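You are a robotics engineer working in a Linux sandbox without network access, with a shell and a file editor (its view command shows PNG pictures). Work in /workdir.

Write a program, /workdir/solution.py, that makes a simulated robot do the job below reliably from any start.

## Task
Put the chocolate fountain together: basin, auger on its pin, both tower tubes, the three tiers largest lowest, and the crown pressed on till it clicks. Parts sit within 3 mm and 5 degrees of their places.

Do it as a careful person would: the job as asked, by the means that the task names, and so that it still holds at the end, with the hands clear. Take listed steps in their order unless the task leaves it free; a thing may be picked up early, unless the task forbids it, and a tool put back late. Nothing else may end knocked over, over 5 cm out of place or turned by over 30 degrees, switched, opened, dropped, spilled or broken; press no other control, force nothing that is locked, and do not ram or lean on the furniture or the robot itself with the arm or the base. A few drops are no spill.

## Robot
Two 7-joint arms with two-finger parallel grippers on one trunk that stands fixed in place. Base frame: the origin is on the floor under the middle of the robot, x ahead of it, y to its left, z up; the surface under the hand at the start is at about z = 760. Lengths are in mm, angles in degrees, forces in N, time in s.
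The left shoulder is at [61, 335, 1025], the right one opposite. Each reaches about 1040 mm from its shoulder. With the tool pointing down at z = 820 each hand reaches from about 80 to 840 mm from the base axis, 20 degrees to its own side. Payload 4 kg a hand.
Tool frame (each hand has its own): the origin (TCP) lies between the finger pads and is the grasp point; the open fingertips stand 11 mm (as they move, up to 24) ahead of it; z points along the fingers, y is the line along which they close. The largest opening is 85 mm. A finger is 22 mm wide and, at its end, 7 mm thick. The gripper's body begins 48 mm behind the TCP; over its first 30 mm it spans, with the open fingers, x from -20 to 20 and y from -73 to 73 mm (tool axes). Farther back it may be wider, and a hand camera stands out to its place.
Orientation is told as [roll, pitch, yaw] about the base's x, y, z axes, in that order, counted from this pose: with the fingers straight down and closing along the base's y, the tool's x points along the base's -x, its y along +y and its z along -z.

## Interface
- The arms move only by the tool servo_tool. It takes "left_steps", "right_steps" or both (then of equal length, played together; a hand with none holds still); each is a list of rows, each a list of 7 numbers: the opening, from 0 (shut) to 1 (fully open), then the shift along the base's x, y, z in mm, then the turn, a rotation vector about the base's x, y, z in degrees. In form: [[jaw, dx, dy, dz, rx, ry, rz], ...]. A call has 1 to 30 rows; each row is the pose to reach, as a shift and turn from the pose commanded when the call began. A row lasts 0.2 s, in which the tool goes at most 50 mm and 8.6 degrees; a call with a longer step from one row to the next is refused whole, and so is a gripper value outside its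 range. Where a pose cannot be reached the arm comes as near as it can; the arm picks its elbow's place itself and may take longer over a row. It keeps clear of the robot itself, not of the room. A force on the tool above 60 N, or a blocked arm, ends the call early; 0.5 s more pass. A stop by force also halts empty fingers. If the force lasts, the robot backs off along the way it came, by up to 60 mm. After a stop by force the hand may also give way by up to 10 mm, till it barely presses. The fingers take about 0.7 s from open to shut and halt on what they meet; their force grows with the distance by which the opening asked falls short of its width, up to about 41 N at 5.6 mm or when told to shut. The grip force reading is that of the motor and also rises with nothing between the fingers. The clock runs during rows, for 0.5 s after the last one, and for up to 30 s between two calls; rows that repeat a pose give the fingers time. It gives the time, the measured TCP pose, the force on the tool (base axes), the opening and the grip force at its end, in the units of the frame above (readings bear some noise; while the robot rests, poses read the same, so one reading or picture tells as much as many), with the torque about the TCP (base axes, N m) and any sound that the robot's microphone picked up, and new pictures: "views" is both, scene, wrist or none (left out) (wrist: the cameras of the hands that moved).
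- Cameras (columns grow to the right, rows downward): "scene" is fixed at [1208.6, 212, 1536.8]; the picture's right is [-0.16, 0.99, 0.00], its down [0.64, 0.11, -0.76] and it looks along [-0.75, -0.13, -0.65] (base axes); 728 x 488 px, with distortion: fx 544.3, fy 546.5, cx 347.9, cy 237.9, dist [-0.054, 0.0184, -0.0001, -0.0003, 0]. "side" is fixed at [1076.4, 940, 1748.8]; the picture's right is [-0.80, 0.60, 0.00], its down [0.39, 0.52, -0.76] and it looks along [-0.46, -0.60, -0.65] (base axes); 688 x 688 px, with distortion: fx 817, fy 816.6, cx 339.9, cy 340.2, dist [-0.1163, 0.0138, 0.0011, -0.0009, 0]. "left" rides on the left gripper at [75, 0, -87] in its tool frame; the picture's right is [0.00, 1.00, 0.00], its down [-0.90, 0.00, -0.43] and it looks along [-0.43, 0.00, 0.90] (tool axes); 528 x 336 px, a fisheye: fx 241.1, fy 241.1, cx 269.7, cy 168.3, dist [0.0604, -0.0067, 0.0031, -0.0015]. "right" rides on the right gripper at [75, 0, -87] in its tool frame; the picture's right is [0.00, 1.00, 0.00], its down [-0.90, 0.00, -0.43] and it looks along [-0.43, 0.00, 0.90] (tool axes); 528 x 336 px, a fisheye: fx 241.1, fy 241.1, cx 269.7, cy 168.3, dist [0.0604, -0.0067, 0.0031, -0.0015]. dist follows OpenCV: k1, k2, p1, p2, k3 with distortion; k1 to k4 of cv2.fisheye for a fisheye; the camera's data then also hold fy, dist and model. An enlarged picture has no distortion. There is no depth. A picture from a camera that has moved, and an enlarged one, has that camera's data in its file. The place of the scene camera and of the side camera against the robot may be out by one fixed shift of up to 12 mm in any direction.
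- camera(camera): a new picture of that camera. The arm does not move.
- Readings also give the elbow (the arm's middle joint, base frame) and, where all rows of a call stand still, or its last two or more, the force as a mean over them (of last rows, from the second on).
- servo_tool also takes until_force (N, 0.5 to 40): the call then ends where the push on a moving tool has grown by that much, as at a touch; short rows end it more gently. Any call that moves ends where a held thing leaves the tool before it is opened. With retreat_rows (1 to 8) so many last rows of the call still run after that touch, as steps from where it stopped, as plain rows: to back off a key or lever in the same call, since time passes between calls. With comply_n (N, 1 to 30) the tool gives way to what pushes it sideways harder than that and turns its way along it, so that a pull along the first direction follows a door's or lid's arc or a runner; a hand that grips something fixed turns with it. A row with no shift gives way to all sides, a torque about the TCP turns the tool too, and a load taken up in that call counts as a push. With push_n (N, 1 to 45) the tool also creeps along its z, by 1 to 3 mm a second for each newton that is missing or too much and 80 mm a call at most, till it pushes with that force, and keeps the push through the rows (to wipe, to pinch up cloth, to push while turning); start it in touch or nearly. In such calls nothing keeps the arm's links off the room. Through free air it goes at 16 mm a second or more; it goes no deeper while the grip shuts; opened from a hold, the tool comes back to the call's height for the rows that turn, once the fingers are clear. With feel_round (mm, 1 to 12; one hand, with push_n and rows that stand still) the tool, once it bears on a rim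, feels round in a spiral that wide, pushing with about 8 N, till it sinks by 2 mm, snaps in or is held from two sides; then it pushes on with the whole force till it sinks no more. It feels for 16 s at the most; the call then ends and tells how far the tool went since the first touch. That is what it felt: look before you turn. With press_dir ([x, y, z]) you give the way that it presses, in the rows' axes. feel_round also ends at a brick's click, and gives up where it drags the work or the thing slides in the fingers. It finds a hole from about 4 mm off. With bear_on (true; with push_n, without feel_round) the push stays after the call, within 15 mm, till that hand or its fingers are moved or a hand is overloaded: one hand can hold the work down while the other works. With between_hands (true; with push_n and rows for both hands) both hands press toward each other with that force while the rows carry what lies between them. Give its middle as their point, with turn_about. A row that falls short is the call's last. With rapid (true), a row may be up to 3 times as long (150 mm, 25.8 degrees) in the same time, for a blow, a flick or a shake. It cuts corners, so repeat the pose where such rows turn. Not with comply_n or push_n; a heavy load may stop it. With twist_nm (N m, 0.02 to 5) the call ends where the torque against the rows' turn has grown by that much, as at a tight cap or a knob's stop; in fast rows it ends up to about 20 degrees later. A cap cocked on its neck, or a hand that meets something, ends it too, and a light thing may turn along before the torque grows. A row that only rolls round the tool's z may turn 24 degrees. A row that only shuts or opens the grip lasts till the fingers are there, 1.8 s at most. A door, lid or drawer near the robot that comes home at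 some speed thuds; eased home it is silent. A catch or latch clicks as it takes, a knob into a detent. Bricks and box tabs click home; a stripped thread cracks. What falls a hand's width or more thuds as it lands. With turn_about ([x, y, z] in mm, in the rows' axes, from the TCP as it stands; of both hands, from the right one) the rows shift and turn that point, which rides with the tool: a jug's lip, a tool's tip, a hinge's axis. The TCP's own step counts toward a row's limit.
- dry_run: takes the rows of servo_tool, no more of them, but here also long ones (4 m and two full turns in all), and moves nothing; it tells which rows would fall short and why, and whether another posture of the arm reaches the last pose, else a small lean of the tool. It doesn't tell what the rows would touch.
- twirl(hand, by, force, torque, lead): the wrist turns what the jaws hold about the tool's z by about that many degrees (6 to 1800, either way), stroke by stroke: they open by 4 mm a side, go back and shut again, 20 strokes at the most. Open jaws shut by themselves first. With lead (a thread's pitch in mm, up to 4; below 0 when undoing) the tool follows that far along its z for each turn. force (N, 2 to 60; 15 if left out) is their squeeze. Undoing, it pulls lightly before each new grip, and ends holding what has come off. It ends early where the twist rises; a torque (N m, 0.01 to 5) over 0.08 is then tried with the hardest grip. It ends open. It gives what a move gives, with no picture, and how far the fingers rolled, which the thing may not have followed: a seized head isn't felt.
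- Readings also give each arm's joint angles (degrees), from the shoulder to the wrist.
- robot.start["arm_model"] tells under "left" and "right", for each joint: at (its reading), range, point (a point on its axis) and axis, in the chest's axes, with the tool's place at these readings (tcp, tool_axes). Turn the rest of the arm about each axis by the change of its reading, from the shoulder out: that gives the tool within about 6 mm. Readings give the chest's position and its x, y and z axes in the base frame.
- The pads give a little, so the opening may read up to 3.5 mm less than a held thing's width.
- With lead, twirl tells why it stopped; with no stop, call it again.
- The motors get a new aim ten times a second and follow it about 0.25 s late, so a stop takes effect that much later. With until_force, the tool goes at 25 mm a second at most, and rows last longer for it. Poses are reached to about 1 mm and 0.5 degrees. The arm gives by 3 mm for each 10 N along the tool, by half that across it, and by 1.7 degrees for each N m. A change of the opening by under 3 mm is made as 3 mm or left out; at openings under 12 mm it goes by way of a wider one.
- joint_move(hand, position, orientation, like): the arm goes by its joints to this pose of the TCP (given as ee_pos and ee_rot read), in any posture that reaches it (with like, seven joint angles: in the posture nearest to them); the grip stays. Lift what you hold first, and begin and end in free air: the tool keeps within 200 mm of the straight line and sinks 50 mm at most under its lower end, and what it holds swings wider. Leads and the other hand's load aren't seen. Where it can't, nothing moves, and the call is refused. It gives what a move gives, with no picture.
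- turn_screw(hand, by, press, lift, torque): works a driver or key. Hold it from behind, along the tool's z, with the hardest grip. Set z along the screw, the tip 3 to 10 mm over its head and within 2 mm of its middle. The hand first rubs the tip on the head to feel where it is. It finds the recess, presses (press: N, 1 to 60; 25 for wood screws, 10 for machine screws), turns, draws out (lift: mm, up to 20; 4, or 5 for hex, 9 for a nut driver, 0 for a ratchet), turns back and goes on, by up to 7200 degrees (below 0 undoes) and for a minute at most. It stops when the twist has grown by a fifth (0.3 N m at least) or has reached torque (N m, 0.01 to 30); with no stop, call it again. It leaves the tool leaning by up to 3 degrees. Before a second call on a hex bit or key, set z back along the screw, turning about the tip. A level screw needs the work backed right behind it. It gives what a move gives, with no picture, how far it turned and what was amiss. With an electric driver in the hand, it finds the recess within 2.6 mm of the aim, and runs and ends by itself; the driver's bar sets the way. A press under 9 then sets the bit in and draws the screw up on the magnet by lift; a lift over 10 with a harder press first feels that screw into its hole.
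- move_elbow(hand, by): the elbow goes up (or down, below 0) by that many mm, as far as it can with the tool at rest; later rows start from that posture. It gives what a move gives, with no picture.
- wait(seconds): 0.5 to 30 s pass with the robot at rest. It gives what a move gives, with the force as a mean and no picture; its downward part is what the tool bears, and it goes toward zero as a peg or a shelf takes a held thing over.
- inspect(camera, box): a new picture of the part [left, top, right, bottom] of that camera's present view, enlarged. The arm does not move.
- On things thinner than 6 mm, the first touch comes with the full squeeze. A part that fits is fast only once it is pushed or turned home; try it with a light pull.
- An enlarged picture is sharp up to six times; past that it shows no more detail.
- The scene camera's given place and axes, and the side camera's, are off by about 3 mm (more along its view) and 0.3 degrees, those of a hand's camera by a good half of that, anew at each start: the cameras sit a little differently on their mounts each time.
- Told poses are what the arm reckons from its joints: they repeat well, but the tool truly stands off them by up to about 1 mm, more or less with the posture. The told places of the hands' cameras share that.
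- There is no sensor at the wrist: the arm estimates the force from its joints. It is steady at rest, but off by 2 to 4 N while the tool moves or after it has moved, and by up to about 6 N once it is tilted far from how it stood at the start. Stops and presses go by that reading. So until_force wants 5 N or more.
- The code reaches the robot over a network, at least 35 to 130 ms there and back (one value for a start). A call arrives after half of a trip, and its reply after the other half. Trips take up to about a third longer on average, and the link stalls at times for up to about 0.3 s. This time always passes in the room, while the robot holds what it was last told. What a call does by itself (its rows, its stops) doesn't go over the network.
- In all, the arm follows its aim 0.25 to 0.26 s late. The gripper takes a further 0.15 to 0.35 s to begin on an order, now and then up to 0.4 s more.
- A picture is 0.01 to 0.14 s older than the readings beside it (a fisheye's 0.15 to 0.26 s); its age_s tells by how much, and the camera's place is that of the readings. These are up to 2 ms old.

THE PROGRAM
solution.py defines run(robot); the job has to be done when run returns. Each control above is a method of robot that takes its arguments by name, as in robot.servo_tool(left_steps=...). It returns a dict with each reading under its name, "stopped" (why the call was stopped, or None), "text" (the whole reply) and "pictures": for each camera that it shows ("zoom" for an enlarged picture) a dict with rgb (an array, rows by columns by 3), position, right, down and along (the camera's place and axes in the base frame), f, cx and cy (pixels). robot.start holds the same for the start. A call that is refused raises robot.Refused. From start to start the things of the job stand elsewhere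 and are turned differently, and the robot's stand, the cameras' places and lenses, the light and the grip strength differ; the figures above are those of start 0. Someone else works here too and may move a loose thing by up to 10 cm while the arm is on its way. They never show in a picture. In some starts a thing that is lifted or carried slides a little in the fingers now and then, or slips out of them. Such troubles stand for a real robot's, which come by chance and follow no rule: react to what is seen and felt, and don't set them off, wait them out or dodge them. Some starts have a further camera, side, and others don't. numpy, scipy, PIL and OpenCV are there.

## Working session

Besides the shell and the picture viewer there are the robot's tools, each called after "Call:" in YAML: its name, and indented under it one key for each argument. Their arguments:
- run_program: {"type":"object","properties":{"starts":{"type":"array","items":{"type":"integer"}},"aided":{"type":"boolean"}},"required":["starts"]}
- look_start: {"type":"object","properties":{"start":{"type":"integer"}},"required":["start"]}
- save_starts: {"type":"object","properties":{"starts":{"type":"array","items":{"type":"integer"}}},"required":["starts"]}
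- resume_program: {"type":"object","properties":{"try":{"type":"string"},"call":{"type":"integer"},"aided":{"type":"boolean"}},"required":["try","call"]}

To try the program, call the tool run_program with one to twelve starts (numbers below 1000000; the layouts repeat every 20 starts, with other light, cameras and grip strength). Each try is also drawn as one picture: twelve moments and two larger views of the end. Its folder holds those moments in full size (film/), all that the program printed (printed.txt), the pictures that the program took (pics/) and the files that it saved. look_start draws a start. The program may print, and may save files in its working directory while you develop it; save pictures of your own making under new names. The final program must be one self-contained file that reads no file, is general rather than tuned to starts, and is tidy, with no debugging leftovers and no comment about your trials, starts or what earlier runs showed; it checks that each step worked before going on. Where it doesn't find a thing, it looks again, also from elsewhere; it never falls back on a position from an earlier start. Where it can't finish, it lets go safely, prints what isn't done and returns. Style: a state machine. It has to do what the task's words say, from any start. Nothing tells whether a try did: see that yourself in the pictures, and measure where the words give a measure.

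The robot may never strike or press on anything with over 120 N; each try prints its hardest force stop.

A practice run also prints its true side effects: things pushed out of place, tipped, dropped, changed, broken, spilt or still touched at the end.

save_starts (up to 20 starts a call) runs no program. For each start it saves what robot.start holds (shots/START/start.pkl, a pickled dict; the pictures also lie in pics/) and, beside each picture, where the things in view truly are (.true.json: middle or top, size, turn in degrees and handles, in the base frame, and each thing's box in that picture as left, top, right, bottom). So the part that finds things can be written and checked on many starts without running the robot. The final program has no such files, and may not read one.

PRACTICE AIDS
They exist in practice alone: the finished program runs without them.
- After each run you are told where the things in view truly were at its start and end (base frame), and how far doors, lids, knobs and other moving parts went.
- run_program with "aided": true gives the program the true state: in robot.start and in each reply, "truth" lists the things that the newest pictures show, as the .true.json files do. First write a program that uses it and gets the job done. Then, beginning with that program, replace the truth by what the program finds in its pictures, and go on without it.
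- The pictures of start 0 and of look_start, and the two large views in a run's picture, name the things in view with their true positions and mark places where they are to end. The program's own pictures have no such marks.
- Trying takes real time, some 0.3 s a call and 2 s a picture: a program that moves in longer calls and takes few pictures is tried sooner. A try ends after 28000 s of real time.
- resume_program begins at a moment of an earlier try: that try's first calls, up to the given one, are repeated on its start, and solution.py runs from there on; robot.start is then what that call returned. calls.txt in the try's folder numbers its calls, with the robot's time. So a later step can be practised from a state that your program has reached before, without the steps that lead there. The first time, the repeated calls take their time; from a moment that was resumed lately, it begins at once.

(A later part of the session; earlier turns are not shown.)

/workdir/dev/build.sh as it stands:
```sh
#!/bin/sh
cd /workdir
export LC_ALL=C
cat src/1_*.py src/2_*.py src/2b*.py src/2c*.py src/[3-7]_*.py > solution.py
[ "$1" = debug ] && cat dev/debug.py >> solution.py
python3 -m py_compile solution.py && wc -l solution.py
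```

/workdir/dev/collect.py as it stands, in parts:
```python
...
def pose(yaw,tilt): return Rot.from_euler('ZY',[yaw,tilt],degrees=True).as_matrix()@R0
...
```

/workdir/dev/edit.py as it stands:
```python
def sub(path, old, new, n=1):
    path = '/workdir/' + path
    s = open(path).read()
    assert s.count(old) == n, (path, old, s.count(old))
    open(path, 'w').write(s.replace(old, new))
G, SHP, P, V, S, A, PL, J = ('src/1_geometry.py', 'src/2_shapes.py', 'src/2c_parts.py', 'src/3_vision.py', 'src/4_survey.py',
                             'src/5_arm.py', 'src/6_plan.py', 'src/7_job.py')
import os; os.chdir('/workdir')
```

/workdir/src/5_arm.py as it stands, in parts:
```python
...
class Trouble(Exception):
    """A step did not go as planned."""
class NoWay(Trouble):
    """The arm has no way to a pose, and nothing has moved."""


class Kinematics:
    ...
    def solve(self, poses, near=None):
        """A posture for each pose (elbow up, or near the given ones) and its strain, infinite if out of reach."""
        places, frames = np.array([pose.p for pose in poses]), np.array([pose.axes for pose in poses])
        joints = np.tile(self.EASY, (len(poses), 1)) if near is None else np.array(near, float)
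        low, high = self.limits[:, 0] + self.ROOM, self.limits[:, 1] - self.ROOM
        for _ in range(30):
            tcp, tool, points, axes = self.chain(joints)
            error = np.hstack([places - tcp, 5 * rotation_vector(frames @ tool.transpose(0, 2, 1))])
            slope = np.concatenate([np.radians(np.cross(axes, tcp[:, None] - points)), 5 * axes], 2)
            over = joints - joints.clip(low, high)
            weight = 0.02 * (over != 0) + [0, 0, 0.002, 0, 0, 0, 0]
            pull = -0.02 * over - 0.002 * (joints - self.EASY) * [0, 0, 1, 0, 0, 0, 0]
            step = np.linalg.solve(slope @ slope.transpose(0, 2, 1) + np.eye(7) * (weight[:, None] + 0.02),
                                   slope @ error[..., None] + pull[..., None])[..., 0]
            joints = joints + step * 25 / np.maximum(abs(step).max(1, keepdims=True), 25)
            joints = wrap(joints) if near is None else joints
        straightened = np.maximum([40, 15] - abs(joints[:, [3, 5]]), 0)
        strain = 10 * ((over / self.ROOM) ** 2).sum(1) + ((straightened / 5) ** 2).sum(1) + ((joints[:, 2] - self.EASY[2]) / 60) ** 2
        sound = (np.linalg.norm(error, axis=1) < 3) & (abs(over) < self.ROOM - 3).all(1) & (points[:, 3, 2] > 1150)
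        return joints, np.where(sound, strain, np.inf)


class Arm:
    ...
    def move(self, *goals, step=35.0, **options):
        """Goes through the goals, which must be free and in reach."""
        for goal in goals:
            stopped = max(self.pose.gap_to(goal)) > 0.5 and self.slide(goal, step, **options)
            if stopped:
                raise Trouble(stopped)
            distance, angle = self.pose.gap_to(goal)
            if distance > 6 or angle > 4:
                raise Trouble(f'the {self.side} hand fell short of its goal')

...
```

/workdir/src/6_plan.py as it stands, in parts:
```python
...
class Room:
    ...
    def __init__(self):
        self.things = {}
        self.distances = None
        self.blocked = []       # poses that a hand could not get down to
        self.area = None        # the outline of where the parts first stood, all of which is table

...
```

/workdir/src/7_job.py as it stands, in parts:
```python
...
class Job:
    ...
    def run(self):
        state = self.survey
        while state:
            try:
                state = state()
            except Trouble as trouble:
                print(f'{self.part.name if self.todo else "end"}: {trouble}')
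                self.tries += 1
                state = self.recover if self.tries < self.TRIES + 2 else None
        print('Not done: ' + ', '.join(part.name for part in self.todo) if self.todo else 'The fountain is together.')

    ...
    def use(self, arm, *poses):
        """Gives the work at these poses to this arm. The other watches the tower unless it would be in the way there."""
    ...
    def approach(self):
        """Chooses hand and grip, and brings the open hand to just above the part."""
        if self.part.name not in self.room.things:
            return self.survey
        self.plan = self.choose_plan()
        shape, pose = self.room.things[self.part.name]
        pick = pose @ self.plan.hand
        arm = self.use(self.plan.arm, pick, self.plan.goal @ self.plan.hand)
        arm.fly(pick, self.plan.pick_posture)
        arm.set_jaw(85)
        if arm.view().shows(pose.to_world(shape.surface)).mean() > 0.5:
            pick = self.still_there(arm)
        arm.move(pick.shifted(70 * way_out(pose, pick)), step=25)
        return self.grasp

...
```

Call:
run_program:
  starts: [3]
  aided: true

```text
start 3: the program ran to its end; ended at 1331 s after 330 calls; force stops 0; side effects: none; picture: runs/034_start3/film.png
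truly, at the start (base frame, mm): fountain basin middle [477.0, 244.0, 778.0], turned -107.0 degrees; auger middle [505.0, -121.0, 842.0], turned -80.0 degrees; wide tower tube middle [516.0, -294.0, 798.0], turned -87.0 degrees; large fountain tier middle [428.0, 538.0, 779.0], turned -147.0 degrees; narrow tower tube middle [457.0, -409.0, 804.0], turned 149.0 degrees; medium fountain tier middle [390.0, -131.0, 780.0], turned 81.0 degrees; small fountain tier middle [411.0, -257.0, 777.0], turned -93.0 degrees; fountain crown middle [374.0, -390.0, 771.0], turned 14.0 degrees; spray bottle trigger middle [678.0, -408.0, 985.0], turned to -0.0 degrees (shut 0.0, open 20.0); turntable plate middle [712.0, 170.0, 871.0], turned to -0.0 degrees (shut 0.0, open 360.0); chocolate fountain base middle [455.0, 20.0, 802.0], turned -90.0 degrees; spray bottle middle [660.0, -440.0, 895.0], turned -120.0 degrees; drying stand middle [515.0, -180.0, 773.0], turned -80.0 degrees; brown tape roll middle [645.0, -70.0, 772.0], turned 110.0 degrees; cake turntable middle [712.0, 170.0, 807.0], turned 90.0 degrees; clear tape roll middle [660.0, -200.0, 772.0], turned 110.0 degrees
truly, at the end (base frame, mm): fountain basin middle [477.0, 244.0, 778.0], turned -107.0 degrees; auger middle [505.0, -121.0, 842.0], turned -80.0 degrees; wide tower tube middle [516.0, -294.0, 798.0], turned -87.0 degrees; large fountain tier middle [428.0, 538.0, 779.0], turned -147.0 degrees; narrow tower tube middle [457.0, -409.0, 804.0], turned 149.0 degrees; medium fountain tier middle [390.0, -131.0, 780.0], turned 81.0 degrees; small fountain tier middle [411.0, -257.0, 777.0], turned -93.0 degrees; fountain crown middle [374.0, -390.0, 771.0], turned 14.0 degrees; chocolate fountain base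 middle [455.0, 20.0, 802.0], turned -90.0 degrees; spray bottle trigger middle [678.0, -408.0, 985.0], turned to -0.0 degrees (shut 0.0, open 20.0); drying stand middle [515.0, -180.0, 773.0], turned -80.0 degrees; brown tape roll middle [645.0, -70.0, 772.0], turned 110.0 degrees; turntable plate middle [712.0, 170.0, 871.0], turned to -0.0 degrees (shut 0.0, open 360.0); spray bottle middle [660.0, -440.0, 895.0], turned -120.0 degrees; clear tape roll middle [660.0, -200.0, 772.0], turned 110.0 degrees; cake turntable middle [712.0, 170.0, 807.0], turned 90.0 degrees
truly, parts that move: spray bottle trigger turns from 0 (shut) to 20 (open) degrees: -0 at the start, -0 to -0 on the way, -0 at the end; turntable plate turns from 0 (shut) to 360 (open) degrees: -0 at the start, -0 to -0 on the way, -0 at the end
4 crown no plan
6 small tier no plan
10 crown no plan
23 auger [588. 280.] 164 TROUBLE carry .|.|x.x.x it found no way there; nothing moved [ -3.  45. -40.  35. -20. 117. -56.] [-12.  37. -13. 132.   8. -17.  12.] [  4.  65. -32.  48. -20. 108. -59.]
28 small tier no plan
31 small tier no plan
32 crown no plan
40 crown no plan
48 small tier no plan
49 small tier no plan
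54 auger [ 436. -406.] 181 TROUBLE verify .|.|.|x.xx it found no way there; nothing moved [  78.   54.   12.   60.   68.  114. -116.] [-46.  39. -45. 128.  53.  34. 142.] [  74.   70.    4.   62.   64.  112. -136.]
55 crown [ 494. -367.] 93 TROUBLE use xx.x it found no way there; nothing moved [  78.   54.   12.   60.   68.  114. -116.] [ 12.  60. -26.  99.  67.  83.  14.] [-10.  53. -41.  80. -29.  71. 113.]
```

```bash
cd /workdir && cat > dev/e63.py <<'EOF'
from edit import *
sub(A, '''"""The arm has no way to a pose, and nothing has moved."""''', '''"""The arm has no way to a pose."""''')
sub(A, '''raise Trouble(f'the {self.side} hand fell short of its goal')''', '''raise NoWay(f'the {self.side} hand fell short of its goal')''')
sub(A, '''        straightened = np.maximum([40, 15] - abs(joints[:, [3, 5]]), 0)
        strain = 10 * ((over / self.ROOM) ** 2).sum(1) + ((straightened / 5) ** 2).sum(1) + ((joints[:, 2] - self.EASY[2]) / 60) ** 2
        sound = (np.linalg.norm(error, axis=1) < 3) & (abs(over) < self.ROOM - 3).all(1) & (points[:, 3, 2] > 1150)
''', '''        elbow = points[:, 3]
        straightened = np.maximum([40, 15] - abs(joints[:, [3, 5]]), 0)
        crossing = np.maximum(70 - elbow[:, 1] * np.sign(self.points[1, 1]), 0)
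        strain = (10 * ((over / self.ROOM) ** 2).sum(1) + ((straightened / 5) ** 2).sum(1)
                  + ((joints[:, 2] - self.EASY[2]) / 60) ** 2 + (crossing / 20) ** 2)
        sound = (np.linalg.norm(error, axis=1) < 3) & (abs(over) < self.ROOM - 3).all(1) & (elbow[:, 2] > 1150)
''')
sub(J, '''                self.tries += 1
                state = self.recover''', '''                if isinstance(trouble, NoWay) and self.picked_at is not None:
                    self.room.blocked.append(self.picked_at)
                self.tries += 1
                state = self.recover''')
sub(J, '''        pick = pose @ self.plan.hand
        arm = self.use(''', '''        pick = self.picked_at = pose @ self.plan.hand
        arm = self.use(''')
sub(PL, "# poses that a hand could not get down to", "# grasps that a hand could not get to, or not go on from")
EOF
python dev/e63.py && sh dev/build.sh debug
```

```text
1740 solution.py
```

Call:
run_program:
  starts: [110,111,112,113,114,115,116,117,118,119]

```text
start 110: the program ran to its end; ended at 843 s after 463 calls; force stops 0; side effects: none; picture: runs/035_start110/film.png
truly, at the start (base frame, mm): fountain basin middle [478.0, 162.0, 778.0], turned -170.0 degrees; auger middle [552.0, -176.0, 842.0], turned -90.0 degrees; wide tower tube middle [537.0, -400.0, 798.0], turned -140.0 degrees; large fountain tier middle [563.0, 365.0, 779.0], turned 151.0 degrees; narrow tower tube middle [660.0, -343.0, 777.0], turned -109.0 degrees; medium fountain tier middle [438.0, -182.0, 780.0], turned -93.0 degrees; small fountain tier middle [436.0, -313.0, 777.0], turned -93.0 degrees; fountain crown middle [458.0, -489.0, 771.0], turned -111.0 degrees; chocolate fountain base middle [505.0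, -30.0, 802.0], turned -90.0 degrees; spray bottle trigger middle [728.0, -458.0, 985.0], turned to -0.0 degrees (shut 0.0, open 20.0); turntable plate middle [762.0, 120.0, 871.0], turned to -0.0 degrees (shut 0.0, open 360.0); spray bottle middle [710.0, -490.0, 895.0], turned -120.0 degrees; brown tape roll middle [695.0, -120.0, 772.0], turned 110.0 degrees; cake turntable middle [762.0, 120.0, 807.0], turned 90.0 degrees; drying stand middle [553.0, -236.0, 773.0], turned -90.0 degrees; clear tape roll middle [710.0, -250.0, 772.0], turned 110.0 degrees
truly, at the end (base frame, mm): fountain basin middle [504.0, -30.0, 828.0], turned -149.0 degrees; auger middle [505.0, -30.0, 896.0], turned -88.0 degrees; wide tower tube middle [505.0, -30.0, 851.0], turned -127.0 degrees; large fountain tier middle [505.0, -30.0, 866.0], turned 91.0 degrees; narrow tower tube middle [505.0, -30.0, 919.0], turned -140.0 degrees; medium fountain tier middle [505.0, -31.0, 906.0], turned -93.0 degrees; small fountain tier middle [506.0, -30.0, 933.0], turned -91.0 degrees; fountain crown middle [505.0, -30.0, 963.0], turned -32.0 degrees; pink tape roll middle [182.0, 826.0, 752.0], turned 0.0 degrees
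truly, parts that move: spray bottle trigger turns from 0 (shut) to 20 (open) degrees: -0 at the start, -0 to -0 on the way, -0 at the end; turntable plate turns from 0 (shut) to 360 (open) degrees: -0 at the start, -0 to -0 on the way, -0 at the end
The fountain is together.
calls 463 time 842.9 cpu 80 MB 315

start 111: the program ran to its end; ended at 1119 s after 561 calls; force stops 0; side effects: none; picture: runs/035_start111/film.png
truly, at the start (base frame, mm): fountain basin middle [578.0, 325.0, 778.0], turned -97.0 degrees; auger middle [618.0, -49.0, 842.0], turned -91.0 degrees; wide tower tube middle [617.0, -109.0, 810.0], turned -91.0 degrees; large fountain tier middle [574.0, 530.0, 779.0], turned 103.0 degrees; narrow tower tube middle [616.0, -169.0, 816.0], turned -91.0 degrees; medium fountain tier middle [602.0, -352.0, 780.0], turned -161.0 degrees; small fountain tier middle [531.0, -197.0, 777.0], turned -93.0 degrees; fountain crown middle [479.0, -312.0, 771.0], turned 49.0 degrees; spray bottle trigger middle [778.0, -358.0, 985.0], turned to -0.0 degrees (shut 0.0, open 20.0); drying stand middle [617.0, -109.0, 773.0], turned -91.0 degrees; spray bottle middle [760.0, -390.0, 895.0], turned -120.0 degrees; chocolate fountain base middle [555.0, 70.0, 802.0], turned -90.0 degrees; clear tape roll middle [760.0, -150.0, 772.0], turned 110.0 degrees; brown tape roll middle [745.0, -20.0, 772.0], turned 110.0 degrees
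truly, at the end (base frame, mm): fountain basin middle [555.0, 71.0, 828.0], turned -100.0 degrees; auger middle [555.0, 70.0, 896.0], turned -90.0 degrees; wide tower tube middle [556.0, 70.0, 851.0], turned -91.0 degrees; large fountain tier middle [556.0, 71.0, 866.0], turned 88.0 degrees; narrow tower tube middle [556.0, 71.0, 919.0], turned -20.0 degrees; medium fountain tier middle [556.0, 71.0, 906.0], turned -88.0 degrees; small fountain tier middle [557.0, 71.0, 933.0], turned -48.0 degrees; fountain crown middle [556.0, 71.0, 963.0], turned 5.0 degrees
truly, parts that move: spray bottle trigger turns from 0 (shut) to 20 (open) degrees: -0 at the start, -0 to -0 on the way, -0 at the end; turntable plate turns from 0 (shut) to 360 (open) degrees: -0 at the start, -0 to -0 on the way, -0 at the end
basin: stopped in row 5 (left hand): the held thing left the tool; the commanded pose is now the measured one
The fountain is together.
calls 561 time 1119.1 cpu 115 MB 340

start 112: the program ran to its end; ended at 979 s after 524 calls; force stops 0; side effects: none; picture: runs/035_start112/film.png
truly, at the start (base frame, mm): fountain basin middle [476.0, 295.0, 778.0], turned -4.0 degrees; auger middle [578.0, -73.0, 842.0], turned -94.0 degrees; wide tower tube middle [574.0, -132.0, 810.0], turned -94.0 degrees; large fountain tier middle [547.0, 500.0, 779.0], turned 28.0 degrees; narrow tower tube middle [518.0, -270.0, 804.0], turned 138.0 degrees; medium fountain tier middle [476.0, -72.0, 780.0], turned -90.0 degrees; small fountain tier middle [438.0, -184.0, 777.0], turned -70.0 degrees; fountain crown middle [416.0, -367.0, 771.0], turned -83.0 degrees; chocolate fountain base middle [505.0, 70.0, 802.0], turned -90.0 degrees;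 spray bottle trigger middle [728.0, -358.0, 985.0], turned to -0.0 degrees (shut 0.0, open 20.0); drying stand middle [574.0, -132.0, 773.0], turned -94.0 degrees; turntable plate middle [762.0, 220.0, 871.0], turned to -0.0 degrees (shut 0.0, open 360.0); spray bottle middle [710.0, -390.0, 895.0], turned -120.0 degrees; brown tape roll middle [695.0, -20.0, 772.0], turned 110.0 degrees
truly, at the end (base frame, mm): fountain basin middle [505.0, 70.0, 828.0], turned -48.0 degrees; auger middle [504.0, 70.0, 896.0], turned -89.0 degrees; wide tower tube middle [505.0, 70.0, 851.0], turned -63.0 degrees; large fountain tier middle [505.0, 70.0, 866.0], turned 14.0 degrees; narrow tower tube middle [505.0, 70.0, 919.0], turned 123.0 degrees; medium fountain tier middle [504.0, 70.0, 906.0], turned -75.0 degrees; small fountain tier middle [504.0, 69.0, 933.0], turned -116.0 degrees; fountain crown middle [505.0, 70.0, 963.0], turned -114.0 degrees
truly, parts that move: spray bottle trigger turns from 0 (shut) to 20 (open) degrees: -0 at the start, -0 to -0 on the way, -0 at the end; turntable plate turns from 0 (shut) to 360 (open) degrees: -0 at the start, -0 to -0 on the way, -0 at the end
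crown: the fingers do not meet it
The fountain is together.
calls 524 time 979.4 cpu 86 MB 330

start 113: the program ran to its end; ended at 791 s after 456 calls; force stops 0; side effects: none; picture: runs/035_start113/film.png
truly, at the start (base frame, mm): fountain basin middle [469.0, 331.0, 778.0], turned -79.0 degrees; auger middle [526.0, -75.0, 842.0], turned -97.0 degrees; wide tower tube middle [498.0, -313.0, 798.0], turned 47.0 degrees; large fountain tier middle [444.0, 542.0, 779.0], turned -10.0 degrees; narrow tower tube middle [417.0, -383.0, 804.0], turned 1.0 degrees; medium fountain tier middle [413.0, -81.0, 780.0], turned -88.0 degrees; small fountain tier middle [383.0, -190.0, 777.0], turned -1.0 degrees; fountain crown middle [400.0, -313.0, 771.0], turned 179.0 degrees; spray bottle trigger middle [678.0, -358.0, 985.0], turned to -0.0 degrees (shut 0.0, open 20.0); chocolate fountain base middle [455.0, 70.0, 802.0], turned -90.0 degrees; spray bottle middle [660.0, -390.0, 895.0], turned -120.0 degrees; turntable plate middle [712.0, 220.0, 871.0], turned to -0.0 degrees (shut 0.0, open 360.0); brown tape roll middle [645.0, -20.0, 772.0], turned 110.0 degrees; drying stand middle [519.0, -135.0, 773.0], turned -97.0 degrees; cake turntable middle [712.0, 220.0, 807.0], turned 90.0 degrees; clear tape roll middle [660.0, -150.0, 772.0], turned 110.0 degrees
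truly, at the end (base frame, mm): fountain basin middle [455.0, 70.0, 828.0], turned -139.0 degrees; auger middle [454.0, 69.0, 896.0], turned -91.0 degrees; wide tower tube middle [455.0, 70.0, 851.0], turned 47.0 degrees; large fountain tier middle [455.0, 70.0, 866.0], turned -25.0 degrees; narrow tower tube middle [455.0, 70.0, 919.0], turned 105.0 degrees; medium fountain tier middle [455.0, 70.0, 906.0], turned -88.0 degrees; small fountain tier middle [455.0, 70.0, 933.0], turned -46.0 degrees; fountain crown middle [455.0, 70.0, 963.0], turned 153.0 degrees
truly, parts that move: spray bottle trigger turns from 0 (shut) to 20 (open) degrees: -0 at the start, -0 to -0 on the way, -0 at the end; turntable plate turns from 0 (shut) to 360 (open) degrees: -0 at the start, -0 to -0 on the way, -0 at the end
The fountain is together.
calls 456 time 790.7 cpu 68 MB 311

start 114: the program ran to its end; ended at 1063 s after 573 calls; force stops 0; side effects: none; picture: runs/035_start114/film.png
truly, at the start (base frame, mm): fountain basin middle [525.0, 182.0, 778.0], turned -77.0 degrees; auger middle [550.0, -269.0, 842.0], turned -85.0 degrees; wide tower tube middle [620.0, -35.0, 798.0], turned 80.0 degrees; large fountain tier middle [517.0, 417.0, 779.0], turned 78.0 degrees; narrow tower tube middle [424.0, -512.0, 804.0], turned 106.0 degrees; medium fountain tier middle [427.0, -221.0, 780.0], turned -89.0 degrees; small fountain tier middle [466.0, -336.0, 777.0], turned -89.0 degrees; fountain crown middle [537.0, -519.0, 771.0], turned 8.0 degrees; turntable plate middle [762.0, 70.0, 871.0], turned to -0.0 degrees (shut 0.0, open 360.0); chocolate fountain base middle [505.0, -80.0, 802.0], turned -90.0 degrees; cake turntable middle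 [762.0, 70.0, 807.0], turned 90.0 degrees; spray bottle trigger middle [728.0, -508.0, 985.0], turned to -0.0 degrees (shut 0.0, open 20.0); drying stand middle [556.0, -329.0, 773.0], turned -85.0 degrees; brown tape roll middle [695.0, -170.0, 772.0], turned 110.0 degrees; tape hub middle [715.0, 335.0, 781.0], turned 120.0 degrees; spray bottle middle [710.0, -540.0, 895.0], turned -120.0 degrees
truly, at the end (base frame, mm): fountain basin middle [505.0, -80.0, 828.0], turned -92.0 degrees; auger middle [505.0, -80.0, 896.0], turned -90.0 degrees; wide tower tube middle [505.0, -79.0, 851.0], turned 87.0 degrees; large fountain tier middle [504.0, -79.0, 866.0], turned -13.0 degrees; narrow tower tube middle [505.0, -79.0, 919.0], turned -150.0 degrees; medium fountain tier middle [506.0, -79.0, 906.0], turned -90.0 degrees; small fountain tier middle [506.0, -78.0, 933.0], turned -47.0 degrees; fountain crown middle [505.0, -79.0, 963.0], turned 84.0 degrees; pink tape roll middle [182.0, 776.0, 752.0], turned 0.0 degrees; pink tape roll middle [66.0, 706.0, 752.0], turned 0.0 degrees
truly, parts that move: turntable plate turns from 0 (shut) to 360 (open) degrees: -0 at the start, -0 to -0 on the way, -0 at the end; spray bottle trigger turns from 0 (shut) to 20 (open) degrees: -0 at the start, -0 to -0 on the way, -0 at the end
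wide tube: stopped in row 3 (left hand): the held thing left the tool; the commanded pose is now the measured one
The fountain is together.
calls 573 time 1062.8 cpu 100 MB 318

start 115: the program ran to its end; ended at 821 s after 463 calls; force stops 0; side effects: none; picture: runs/035_start115/film.png
truly, at the start (base frame, mm): fountain basin middle [462.0, 241.0, 778.0], turned 1.0 degrees; auger middle [478.0, -98.0, 842.0], turned -96.0 degrees; wide tower tube middle [475.0, -312.0, 798.0], turned -157.0 degrees; large fountain tier middle [426.0, 446.0, 779.0], turned -105.0 degrees; narrow tower tube middle [567.0, -225.0, 777.0], turned 79.0 degrees; medium fountain tier middle [353.0, -83.0, 780.0], turned -90.0 degrees; small fountain tier middle [356.0, -248.0, 777.0], turned -76.0 degrees; fountain crown middle [379.0, -387.0, 771.0], turned 137.0 degrees; spray bottle trigger middle [628.0, -358.0, 985.0], turned to -0.0 degrees (shut 0.0, open 20.0); spray bottle middle [610.0, -390.0, 895.0], turned -120.0 degrees; chocolate fountain base middle [405.0, 70.0, 802.0], turned -90.0 degrees; turntable plate middle [662.0, 220.0, 871.0], turned to -0.0 degrees (shut 0.0, open 360.0); drying stand middle [472.0, -158.0, 773.0], turned -96.0 degrees; sponge middle [750.0, -300.0, 776.0]; clear tape roll middle [610.0, -150.0, 772.0], turned 110.0 degrees; brown tape roll middle [595.0, -20.0, 772.0], turned 110.0 degrees
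truly, at the end (base frame, mm): fountain basin middle [405.0, 70.0, 828.0], turned -14.0 degrees; auger middle [404.0, 70.0, 896.0], turned -90.0 degrees; wide tower tube middle [405.0, 70.0, 851.0], turned -142.0 degrees; large fountain tier middle [406.0, 69.0, 866.0], turned -121.0 degrees; narrow tower tube middle [405.0, 70.0, 919.0], turned 120.0 degrees; medium fountain tier middle [405.0, 71.0, 906.0], turned -74.0 degrees; small fountain tier middle [404.0, 70.0, 933.0], turned -31.0 degrees; fountain crown middle [405.0, 70.0, 963.0], turned -148.0 degrees; spray bottle trigger middle [628.0, -358.0, 985.0], turned to -0.0 degrees (shut 0.0, open 20.0); spray bottle middle [610.0, -390.0, 895.0], turned -120.0 degrees
truly, parts that move: spray bottle trigger turns from 0 (shut) to 20 (open) degrees: -0 at the start, -0 to -0 on the way, -0 at the end; turntable plate turns from 0 (shut) to 360 (open) degrees: -0 at the start, -0 to -0 on the way, -0 at the end
The fountain is together.
calls 463 time 820.9 cpu 80 MB 312

start 116: the program ran to its end; ended at 868 s after 461 calls; force stops 0; side effects: none; picture: runs/035_start116/film.png
truly, at the start (base frame, mm): fountain basin middle [511.0, 278.0, 778.0], turned 163.0 degrees; auger middle [577.0, -90.0, 842.0], turned -91.0 degrees; wide tower tube middle [626.0, -286.0, 782.0], turned 26.0 degrees; large fountain tier middle [499.0, 510.0, 779.0], turned -71.0 degrees; narrow tower tube middle [424.0, -347.0, 804.0], turned -23.0 degrees; medium fountain tier middle [445.0, -85.0, 780.0], turned -98.0 degrees; small fountain tier middle [439.0, -230.0, 777.0], turned -100.0 degrees; fountain crown middle [536.0, -383.0, 771.0], turned 90.0 degrees; chocolate fountain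 base middle [505.0, 70.0, 802.0], turned -90.0 degrees; spray bottle trigger middle [728.0, -358.0, 985.0], turned to -0.0 degrees (shut 0.0, open 20.0); turntable plate middle [762.0, 220.0, 871.0], turned to -0.0 degrees (shut 0.0, open 360.0); brown tape roll middle [695.0, -20.0, 772.0], turned 110.0 degrees; spray bottle middle [710.0, -390.0, 895.0], turned -120.0 degrees; drying stand middle [575.0, -150.0, 773.0], turned -91.0 degrees; cake turntable middle [762.0, 220.0, 807.0], turned 90.0 degrees; clear tape roll middle [710.0, -150.0, 772.0], turned 110.0 degrees
truly, at the end (base frame, mm): fountain basin middle [505.0, 71.0, 828.0], turned 133.0 degrees; auger middle [504.0, 70.0, 896.0], turned -90.0 degrees; wide tower tube middle [505.0, 71.0, 851.0], turned 120.0 degrees; large fountain tier middle [504.0, 70.0, 866.0], turned -87.0 degrees; narrow tower tube middle [505.0, 71.0, 919.0], turned -37.0 degrees; medium fountain tier middle [506.0, 71.0, 906.0], turned -113.0 degrees; small fountain tier middle [505.0, 71.0, 933.0], turned -147.0 degrees; fountain crown middle [505.0, 71.0, 963.0], turned -180.0 degrees
truly, parts that move: spray bottle trigger turns from 0 (shut) to 20 (open) degrees: -0 at the start, -0 to -0 on the way, -0 at the end; turntable plate turns from 0 (shut) to 360 (open) degrees: -0 at the start, -0 to -0 on the way, -0 at the end
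The fountain is together.
calls 461 time 867.4 cpu 76 MB 318

start 117: the program ran to its end; ended at 834 s after 459 calls; force stops 0; side effects: none; picture: runs/035_start117/film.png
truly, at the start (base frame, mm): fountain basin middle [482.0, 335.0, 778.0], turned -127.0 degrees; auger middle [504.0, -54.0, 842.0], turned -83.0 degrees; wide tower tube middle [358.0, -319.0, 798.0], turned -169.0 degrees; large fountain tier middle [462.0, 600.0, 779.0], turned 107.0 degrees; narrow tower tube middle [352.0, -141.0, 804.0], turned -154.0 degrees; medium fountain tier middle [373.0, -36.0, 780.0], turned 59.0 degrees; small fountain tier middle [357.0, -224.0, 777.0], turned -173.0 degrees; fountain crown middle [506.0, -293.0, 771.0], turned -147.0 degrees; spray bottle trigger middle [678.0, -308.0, 985.0], turned to -0.0 degrees (shut 0.0, open 20.0); chocolate fountain base middle [455.0, 120.0, 802.0], turned -90.0 degrees; spray bottle middle [660.0, -340.0, 895.0], turned -120.0 degrees; brown tape roll middle [645.0, 30.0, 772.0], turned 110.0 degrees; turntable plate middle [712.0, 270.0, 871.0], turned to -0.0 degrees (shut 0.0, open 360.0); drying stand middle [511.0, -114.0, 773.0], turned -83.0 degrees; cake turntable middle [712.0, 270.0, 807.0], turned 90.0 degrees; clear tape roll middle [660.0, -100.0, 772.0], turned 110.0 degrees
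truly, at the end (base frame, mm): fountain basin middle [455.0, 120.0, 828.0], turned -172.0 degrees; auger middle [455.0, 120.0, 896.0], turned -89.0 degrees; wide tower tube middle [455.0, 121.0, 851.0], turned -168.0 degrees; large fountain tier middle [455.0, 122.0, 866.0], turned 77.0 degrees; narrow tower tube middle [455.0, 121.0, 919.0], turned 163.0 degrees; medium fountain tier middle [455.0, 121.0, 906.0], turned 44.0 degrees; small fountain tier middle [455.0, 120.0, 933.0], turned -112.0 degrees; fountain crown middle [455.0, 121.0, 963.0], turned -102.0 degrees
truly, parts that move: spray bottle trigger turns from 0 (shut) to 20 (open) degrees: -0 at the start, -0 to -0 on the way, -0 at the end; turntable plate turns from 0 (shut) to 360 (open) degrees: -0 at the start, -0 to -0 on the way, -0 at the end
The fountain is together.
calls 459 time 833.8 cpu 69 MB 318

start 118: the program ran to its end; ended at 853 s after 470 calls; force stops 0; side effects: none; picture: runs/035_start118/film.png
truly, at the start (base frame, mm): fountain basin middle [365.0, 296.0, 778.0], turned -68.0 degrees; auger middle [420.0, -80.0, 842.0], turned -90.0 degrees; wide tower tube middle [453.0, -267.0, 798.0], turned 62.0 degrees; large fountain tier middle [338.0, 498.0, 779.0], turned -178.0 degrees; narrow tower tube middle [394.0, -166.0, 816.0], turned -55.0 degrees; medium fountain tier middle [288.0, -78.0, 780.0], turned 11.0 degrees; small fountain tier middle [305.0, -197.0, 777.0], turned 92.0 degrees; fountain crown middle [328.0, -293.0, 771.0], turned -22.0 degrees; spray bottle trigger middle [578.0, -358.0, 985.0], turned to -0.0 degrees (shut 0.0, open 20.0); turntable plate middle [612.0, 220.0, 871.0], turned to -0.0 degrees (shut 0.0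, open 360.0); chocolate fountain base middle [355.0, 70.0, 802.0], turned -90.0 degrees; brown tape roll middle [545.0, -20.0, 772.0], turned 110.0 degrees; cake turntable middle [612.0, 220.0, 807.0], turned 90.0 degrees; drying stand middle [420.0, -140.0, 773.0], turned -90.0 degrees; spray bottle middle [560.0, -390.0, 895.0], turned -120.0 degrees; clear tape roll middle [560.0, -150.0, 772.0], turned 110.0 degrees
truly, at the end (base frame, mm): fountain basin middle [355.0, 70.0, 828.0], turned -113.0 degrees; auger middle [354.0, 70.0, 896.0], turned -90.0 degrees; wide tower tube middle [355.0, 71.0, 851.0], turned 92.0 degrees; large fountain tier middle [355.0, 71.0, 866.0], turned 167.0 degrees; narrow tower tube middle [355.0, 70.0, 919.0], turned -40.0 degrees; medium fountain tier middle [356.0, 71.0, 906.0], turned 11.0 degrees; small fountain tier middle [355.0, 70.0, 933.0], turned 77.0 degrees; fountain crown middle [355.0, 70.0, 963.0], turned -56.0 degrees; spray bottle trigger middle [578.0, -358.0, 985.0], turned to -0.0 degrees (shut 0.0, open 20.0); spray bottle middle [560.0, -390.0, 895.0], turned -120.0 degrees; tape hub middle [565.0, 485.0, 781.0], turned 120.0 degrees; sprinkles pouch middle [623.0, 587.0, 835.0], turned 128.0 degrees
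truly, parts that move: spray bottle trigger turns from 0 (shut) to 20 (open) degrees: -0 at the start, -0 to -0 on the way, -0 at the end; turntable plate turns from 0 (shut) to 360 (open) degrees: -0 at the start, -0 to -0 on the way, -0 at the end
The fountain is together.
calls 470 time 852.4 cpu 76 MB 307

start 119: the program ran to its end; ended at 1188 s after 641 calls; force stops 0; side effects: none; picture: runs/035_start119/film.png
truly, at the start (base frame, mm): fountain basin middle [424.0, 152.0, 778.0], turned -86.0 degrees; auger middle [465.0, -175.0, 842.0], turned -93.0 degrees; wide tower tube middle [462.0, -235.0, 810.0], turned -93.0 degrees; large fountain tier middle [420.0, 351.0, 779.0], turned -46.0 degrees; narrow tower tube middle [511.0, -361.0, 804.0], turned -79.0 degrees; medium fountain tier middle [362.0, -195.0, 780.0], turned -87.0 degrees; small fountain tier middle [361.0, -312.0, 777.0], turned -82.0 degrees; fountain crown middle [424.0, -450.0, 771.0], turned -83.0 degrees; spray bottle trigger middle [629.0, -458.0, 985.0], turned to -0.0 degrees (shut 0.0, open 20.0); turntable plate middle [662.0, 120.0, 871.0], turned to -0.0 degrees (shut 0.0, open 360.0); spray bottle middle [610.0, -490.0, 895.0], turned -120.0 degrees; cake turntable middle [662.0, 120.0, 807.0], turned 90.0 degrees; chocolate fountain base middle [405.0, -30.0, 802.0], turned -90.0 degrees; brown tape roll middle [595.0, -120.0, 772.0], turned 110.0 degrees; drying stand middle [462.0, -235.0, 773.0], turned -93.0 degrees; clear tape roll middle [610.0, -250.0, 772.0], turned 110.0 degrees
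truly, at the end (base frame, mm): fountain basin middle [405.0, -30.0, 828.0], turned -145.0 degrees; auger middle [404.0, -30.0, 896.0], turned -90.0 degrees; wide tower tube middle [405.0, -29.0, 851.0], turned -64.0 degrees; large fountain tier middle [405.0, -29.0, 866.0], turned -46.0 degrees; narrow tower tube middle [405.0, -29.0, 919.0], turned -3.0 degrees; medium fountain tier middle [405.0, -30.0, 906.0], turned -118.0 degrees; small fountain tier middle [405.0, -30.0, 933.0], turned -97.0 degrees; fountain crown middle [405.0, -29.0, 963.0], turned 9.0 degrees; spray bottle trigger middle [629.0, -458.0, 985.0], turned to -0.0 degrees (shut 0.0, open 20.0); bucket lid middle [456.0, 903.0, 1038.0], turned 90.0 degrees; spray bottle middle [610.0, -490.0, 895.0], turned -120.0 degrees
truly, parts that move: spray bottle trigger turns from 0 (shut) to 20 (open) degrees: -0 at the start, -0 to -0 on the way, -0 at the end; turntable plate turns from 0 (shut) to 360 (open) degrees: -0 at the start, -0 to 0.2 on the way, 0.2 at the end
basin: it is no longer where it was
basin: the fingers met something on their way down to it
The fountain is together.
calls 641 time 1188.4 cpu 142 MB 344
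```

```bash
cd /workdir; grep -v "   measure " runs/035_start112/log.txt | sed -n '/^approach crown/,$p' | cut -c1-220; echo ------; grep -v "   measure " runs/035_start119/log.txt | sed -n '/^approach basin/,/^approach auger/p' | cut -c1-220
```

```text
approach crown t=721.3 #404
   plan right (54, 9, 0, 0, 0, 0, 0) 76.0  [-27.  36. -29. 122.  34.  31.  77.] [ 29.  46. -31.  54.  22.  85.  21.] 0 16
   still_there fountain cr m=0.65 mid=[ 416.21 -366.85  771.66] tilt=0.0 moved=[-0.18 -0.19  0.28]
   still_there fountain cr m=0.76 mid=[ 416.18 -366.    771.95] tilt=0.0 moved=[-0.03  0.84  0.28]
   still_there fountain cr m=0.68 mid=[ 415.9  -365.68  771.83] tilt=0.0 moved=[-0.28  0.33 -0.12]
   check_tower fountain ba m=0.77 mid=[503.25  70.03 828.08] tilt=0.1 moved=[-1.06 -0.25 -0.46]
   check_grip fountain cr m=0.57 mid=[ 505.26   69.35 1002.31] tilt=0.7 moved=[ 0.73 -0.37  0.28]
   check_grip fountain cr m=0.57 mid=[ 505.28   69.49 1002.5 ] tilt=0.8 moved=[ 0.62 -0.73  1.13]
   #433 servo_tool [504.6, 70.0, 983.4] F [-0.6, -0.9, -0.6] w 53.1 ['stopped in row 4 (right hand): touch']
   lowered 1.2 [ 34.7  44.2 -17.7  54.1  12.8  83.3  26.5]
   verify fountain cr m=0.83 mid=[505.25  70.24 965.7 ] tilt=0.2 moved=[0.59 0.   2.2 ]
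press crown t=767.7 #442
crown: the fingers do not meet it
recover crown t=782.0 #446
survey crown t=783.3 #447
   find_base fountain ba m=0.74 mid=[504.01  70.14 828.32] tilt=0.0 moved=[0.01 0.14 0.32]
   search_tower fountain cr m=0.80 mid=[503.98  70.22 966.05] tilt=0.3 moved=[-0.03  0.08  2.55]
   verify fountain cr m=0.82 mid=[504.32  70.14 965.3 ] tilt=0.3 moved=[ 0.32 -0.    1.8 ]
press crown t=930.9 #507
   #511 servo_tool [505.0, 78.6, 986.1] F [-0.7, -5.1, 2.0] w 39.0 ['stopped in row 6 (left hand): touch']
   #512 servo_tool [504.5, 78.4, 985.2] F [-0.7, -4.7, 15.2] w 39.0 []
   #513 servo_tool [504.6, 78.0, 984.9] F [-1.2, -3.0, 24.8] w 39.0 []
   #514 servo_tool [504.1, 77.8, 983.8] F [-1.6, -2.2, 35.7] w 39.0 ['heard: snap']
   verify fountain cr m=0.78 mid=[504.06  69.77 964.97] tilt=0.2 moved=[ 0.06 -0.37  1.47]
finish  t=961.8 #521
The fountain is together.
calls 524 time 979.4 cpu 86 MB 330
------
approach basin t=294.8 #132
   plan left (31, 4, 0, 0, 0, 0, 0) 53.0  [  0.  42. -38. 113.  41.  39. 116.] [ 23.  45. -40.  92.  34.  55. 121.] 9 30
   still_there fountain ba m=0.93 mid=[423.79 152.37 778.26] tilt=0.0 moved=[0.6  0.25 0.37]
   still_there fountain ba m=0.03 mid=[422.27 149.87 778.11] tilt=0.0 moved=[-1.52 -2.5  -0.15]
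basin: it is no longer where it was
recover basin t=319.7 #140
survey basin t=321.9 #141
   find_base chocolate f m=0.73 mid=[404.91 -29.22 801.73] tilt=0.0 moved=[ 0.91  0.78 -0.27]
   find_spin auger m=0.60 mid=[ 465.77 -173.76  841.76] tilt=0.0 moved=[ 0.19 -0.08 -0.13]
   find_spin ? m=0.89 mid=[ 465.77 -173.76  841.76] tilt=0.0 moved=[ 0. -0.  0.]
approach basin t=503.2 #221
   plan left (31, 4, 0, 0, 0, 0, 0) 53.0  [  19.   39.    6.  105.   -7.   36. -144.] [  34.   40.  -20.   92.   17.   50. -135.] 100 124
   still_there fountain ba m=0.90 mid=[495.05 212.74 777.98] tilt=0.0 moved=[-0.03  0.01 -0.32]
   still_there fountain ba m=0.83 mid=[495.14 212.71 778.09] tilt=0.0 moved=[ 0.1  -0.03  0.11]
   #232 servo_tool [495.9, 213.0, 795.3] F [-1.6, -1.3, 0.4] w 53.3 ['stopped in row 5 (left hand): touch']
basin: the fingers met something on their way down to it
recover basin t=525.4 #232
survey basin t=527.6 #233
   find_base chocolate f m=0.76 mid=[404.83 -29.15 801.93] tilt=0.0 moved=[ 0.83  0.85 -0.07]
   find_spin auger m=0.59 mid=[ 465.13 -173.96  841.62] tilt=0.0 moved=[-0.31  0.22 -0.18]
   find_spin ? m=0.59 mid=[ 465.14 -173.96  841.62] tilt=0.0 moved=[ 0.01 -0.    0.  ]
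   find_spin auger m=0.61 mid=[ 465.56 -173.49  841.56] tilt=0.0 moved=[ 0.41  0.47 -0.06]
   find_spin ? m=0.89 mid=[ 465.56 -173.49  841.56] tilt=0.0 moved=[-0.  0. -0.]
approach basin t=695.6 #316
   plan left (31, 4, 0, 0, 0, 0, 0) 53.0  [   6.   40.  -13.  104.   14.   37. -133.] [  32.   41.  -22.   92.   19.   51. -107.] 68 91
   still_there fountain ba m=0.89 mid=[495.57 212.96 777.87] tilt=0.0 moved=[ 0.33  0.23 -0.33]
   still_there fountain ba m=0.83 mid=[495.08 212.96 778.2 ] tilt=0.0 moved=[-0.48  0.    0.33]
   still_there fountain ba m=0.77 mid=[495.19 212.83 778.19] tilt=0.0 moved=[ 0.11 -0.14 -0.01]
   check_tower chocolate f m=0.39 mid=[404.79 -28.9  802.27] tilt=0.0 moved=[-0.04  0.25  0.27]
   check_grip fountain ba m=0.76 mid=[404.5  -28.39 887.1 ] tilt=0.1 moved=[-0.22  0.27  0.01]
   check_grip fountain ba m=0.76 mid=[404.5  -28.38 887.09] tilt=0.1 moved=[-4.08 -3.64  1.15]
   #347 servo_tool [404.8, -29.3, 838.2] F [-0.2, -1.9, 0.5] w 30.5 ['stopped in row 7 (left hand): touch']
   lowered 0.1 [  24.4   44.5  -36.5   91.4   30.8   54.8 -116.6]
   verify fountain ba m=0.87 mid=[404.48 -29.28 828.21] tilt=0.1 moved=[-0.34 -0.12  0.21]
approach auger t=750.7 #356
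```

View /workdir/runs/035_start119/film.png

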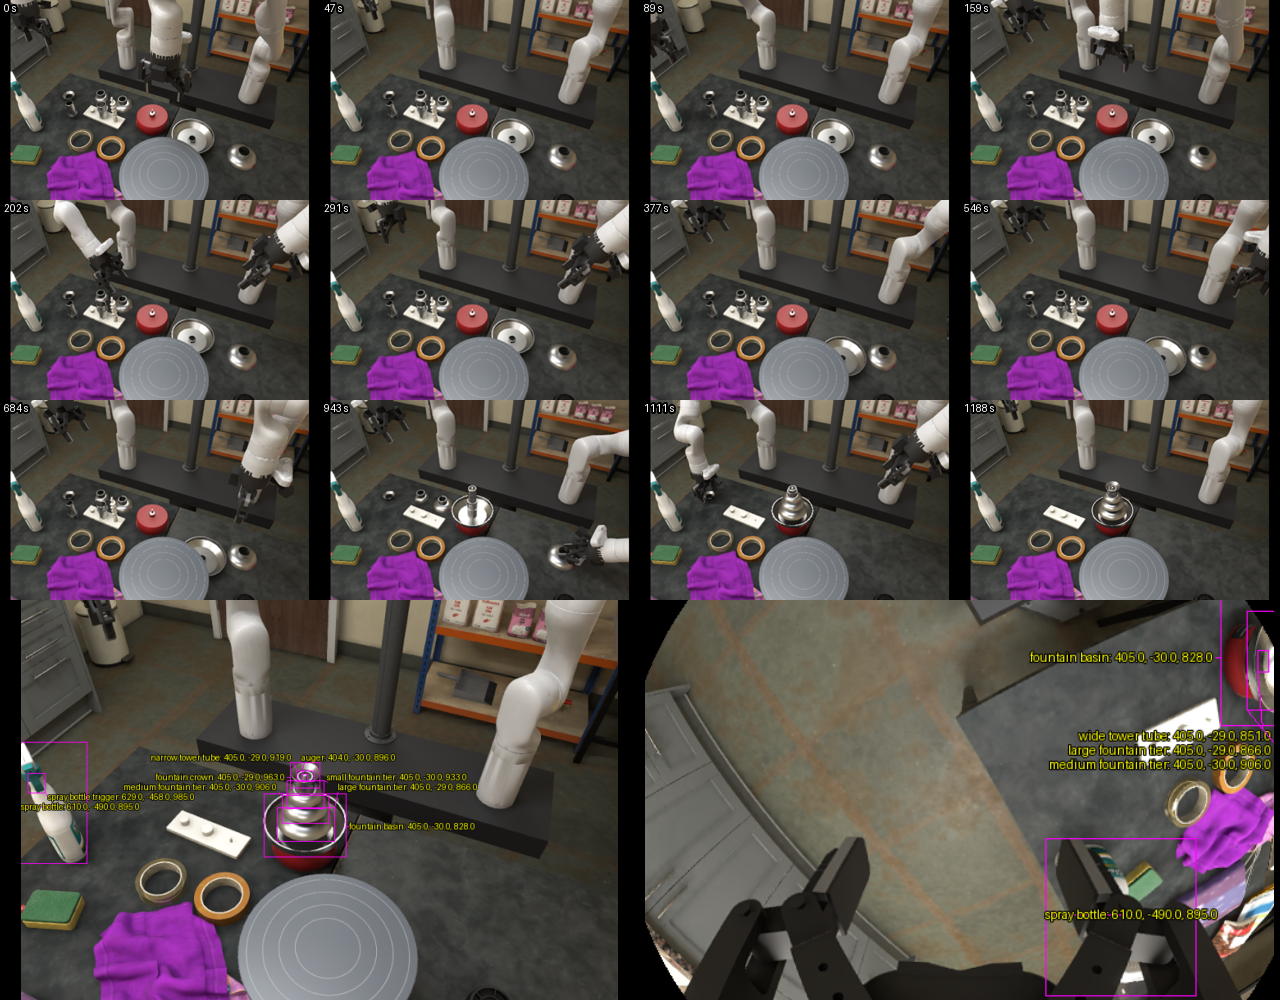

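```bash
cd /workdir && sed -n '438,450p' runs/035_start112/calls.txt | cut -c1-300; ls runs/035_start112 runs/035_start112/film; grep -h -A2 "^press" runs/035_start1*/log.txt runs/021_start1*/log.txt | grep -v "^--" | cut -c1-150
```

```text
438 763.6 s servo_tool
439 764.9 s servo_tool
440 766.6 s joint_move
441 767.7 s wait
442 767.7 s inspect
443 776.8 s joint_move
444 778.5 s servo_tool
445 780.2 s servo_tool
446 782.0 s servo_tool
447 783.3 s servo_tool
448 791.8 s joint_move
449 792.7 s servo_tool
450 798.4 s joint_move
runs/035_start112:
calls.txt
film
film.png
fits.pkl
log.txt
pics
printed.txt
solution.py
survey133.pkl
survey500.pkl

runs/035_start112/film:
00_0s.png
01_33s.png
02_88s.png
03_137s.png
04_182s.png
05_237s.png
06_335s.png
07_416s.png
08_514s.png
09_644s.png
10_843s.png
11_979s.png
press crown t=790.8 #445
   #449 servo_tool [506.8, -38.6, 986.3] F [0.6, -0.5, 3.3] w 38.8 ['stopped in row 6 (right hand): touch']
   #450 servo_tool [506.8, -38.3, 985.8] F [0.0, -0.8, 14.7] w 38.8 []
press crown t=1065.1 #544
   #548 servo_tool [551.8, 64.1, 985.7] F [0.2, 1.6, 6.3] w 38.8 ['stopped in row 6 (right hand): touch']
   #549 servo_tool [551.9, 64.1, 985.3] F [1.4, 1.3, 15.2] w 38.8 []
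press crown t=767.7 #442
crown: the fingers do not meet it
recover crown t=782.0 #446
press crown t=930.9 #507
   #511 servo_tool [505.0, 78.6, 986.1] F [-0.7, -5.1, 2.0] w 39.0 ['stopped in row 6 (left hand): touch']
   #512 servo_tool [504.5, 78.4, 985.2] F [-0.7, -4.7, 15.2] w 39.0 []
press crown t=744.2 #440
   #444 servo_tool [460.2, 62.8, 985.5] F [0.0, 2.4, 2.6] w 39.2 ['stopped in row 6 (right hand): touch']
   #445 servo_tool [460.2, 62.8, 984.8] F [-0.2, 0.1, 16.1] w 39.2 []
press crown t=1017.2 #556
   #560 servo_tool [509.4, -85.5, 986.6] F [0.1, -0.5, -1.0] w 38.8 ['stopped in row 6 (right hand): touch']
   #561 servo_tool [509.1, -85.0, 986.1] F [0.4, -1.1, 14.3] w 38.8 []
press crown t=772.5 #444
   #448 servo_tool [409.6, 62.5, 985.3] F [2.0, -3.0, 1.4] w 39.1 ['stopped in row 6 (right hand): touch']
   #449 servo_tool [408.9, 63.2, 984.7] F [2.9, -4.2, 15.1] w 39.1 []
press crown t=818.6 #444
   #448 servo_tool [506.9, 61.6, 985.8] F [1.7, -2.7, -0.9] w 39.1 ['stopped in row 6 (right hand): touch']
   #449 servo_tool [506.8, 61.6, 985.2] F [0.6, -3.7, 15.1] w 39.1 []
press crown t=779.2 #441
   #445 servo_tool [459.5, 113.7, 986.0] F [-0.2, -0.7, 4.9] w 39.6 ['stopped in row 6 (right hand): touch']
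   #446 servo_tool [459.3, 114.0, 985.6] F [-0.2, -1.8, 15.2] w 39.6 []
press crown t=801.8 #453
   #457 servo_tool [359.9, 64.4, 985.3] F [1.6, -4.7, 4.3] w 38.7 ['stopped in row 6 (right hand): touch']
   #458 servo_tool [359.9, 64.0, 984.9] F [2.8, -5.7, 16.2] w 38.7 []
press crown t=1142.3 #624
   #628 servo_tool [410.8, -34.5, 986.6] F [-3.8, -2.7, 2.0] w 38.9 ['stopped in row 6 (right hand): touch']
   #629 servo_tool [410.7, -34.8, 985.9] F [-4.1, -2.4, 15.1] w 38.9 []
press crown t=1124.3 #621
   #625 servo_tool [507.3, 62.2, 985.8] F [-0.2, 0.1, 1.2] w 39.3 ['stopped in row 6 (right hand): touch']
   #626 servo_tool [507.2, 62.4, 985.1] F [0.7, -0.7, 15.6] w 39.3 []
press crown t=890.2 #517
   #521 servo_tool [507.7, 11.2, 986.1] F [0.5, -0.7, 0.5] w 38.9 ['stopped in row 6 (right hand): touch']
   #522 servo_tool [507.7, 11.4, 985.7] F [-2.4, -0.2, 15.0] w 38.9 []
press crown t=735.1 #440
   #444 servo_tool [410.5, 63.8, 985.5] F [2.4, -1.8, 1.8] w 39.3 ['stopped in row 6 (right hand): touch']
   #445 servo_tool [410.5, 64.2, 985.1] F [1.3, -2.7, 13.9] w 39.3 []
press crown t=747.1 #440
   #444 servo_tool [459.2, 12.8, 985.7] F [-1.0, 0.5, -0.1] w 38.9 ['stopped in row 6 (right hand): touch']
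   #445 servo_tool [458.9, 13.4, 984.8] F [0.1, -1.6, 14.2] w 38.9 []
press crown t=795.5 #447
   #451 servo_tool [460.3, 12.7, 985.7] F [0.8, 0.3, 2.7] w 38.8 ['stopped in row 6 (right hand): touch']
   #452 servo_tool [460.1, 12.6, 985.0] F [1.2, 1.3, 15.6] w 38.8 []
press crown t=915.2 #526
   #530 servo_tool [409.0, 12.9, 986.2] F [0.1, -1.8, 0.5] w 39.1 ['stopped in row 6 (right hand): touch']
   #531 servo_tool [408.8, 12.8, 985.7] F [3.0, -3.0, 14.6] w 39.1 []
press crown t=754.2 #439
   #443 servo_tool [409.3, 13.1, 986.2] F [1.8, -0.5, 1.7] w 39.1 ['stopped in row 6 (right hand): touch']
   #444 servo_tool [409.4, 13.3, 985.4] F [1.2, -2.5, 16.1] w 40.1 []
press crown t=761.6 #440
   #444 servo_tool [459.4, 63.0, 986.1] F [2.2, 4.7, 6.0] w 39.2 ['stopped in row 6 (right hand): touch']
   #445 servo_tool [459.4, 62.7, 985.7] F [3.1, 4.3, 14.8] w 39.2 []
press crown t=751.8 #448
   #452 servo_tool [361.6, 65.3, 985.9] F [-3.5, 2.0, 1.2] w 39.1 ['stopped in row 6 (right hand): touch']
   #453 servo_tool [361.4, 65.6, 985.3] F [-2.9, 0.3, 15.7] w 39.1 []
press crown t=932.2 #532
   #536 servo_tool [458.2, -37.5, 985.7] F [-1.9, 0.5, -0.7] w 38.7 ['stopped in row 6 (right hand): touch']
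   #537 servo_tool [458.0, -37.2, 985.4] F [-1.1, -0.5, 15.4] w 38.7 []
```

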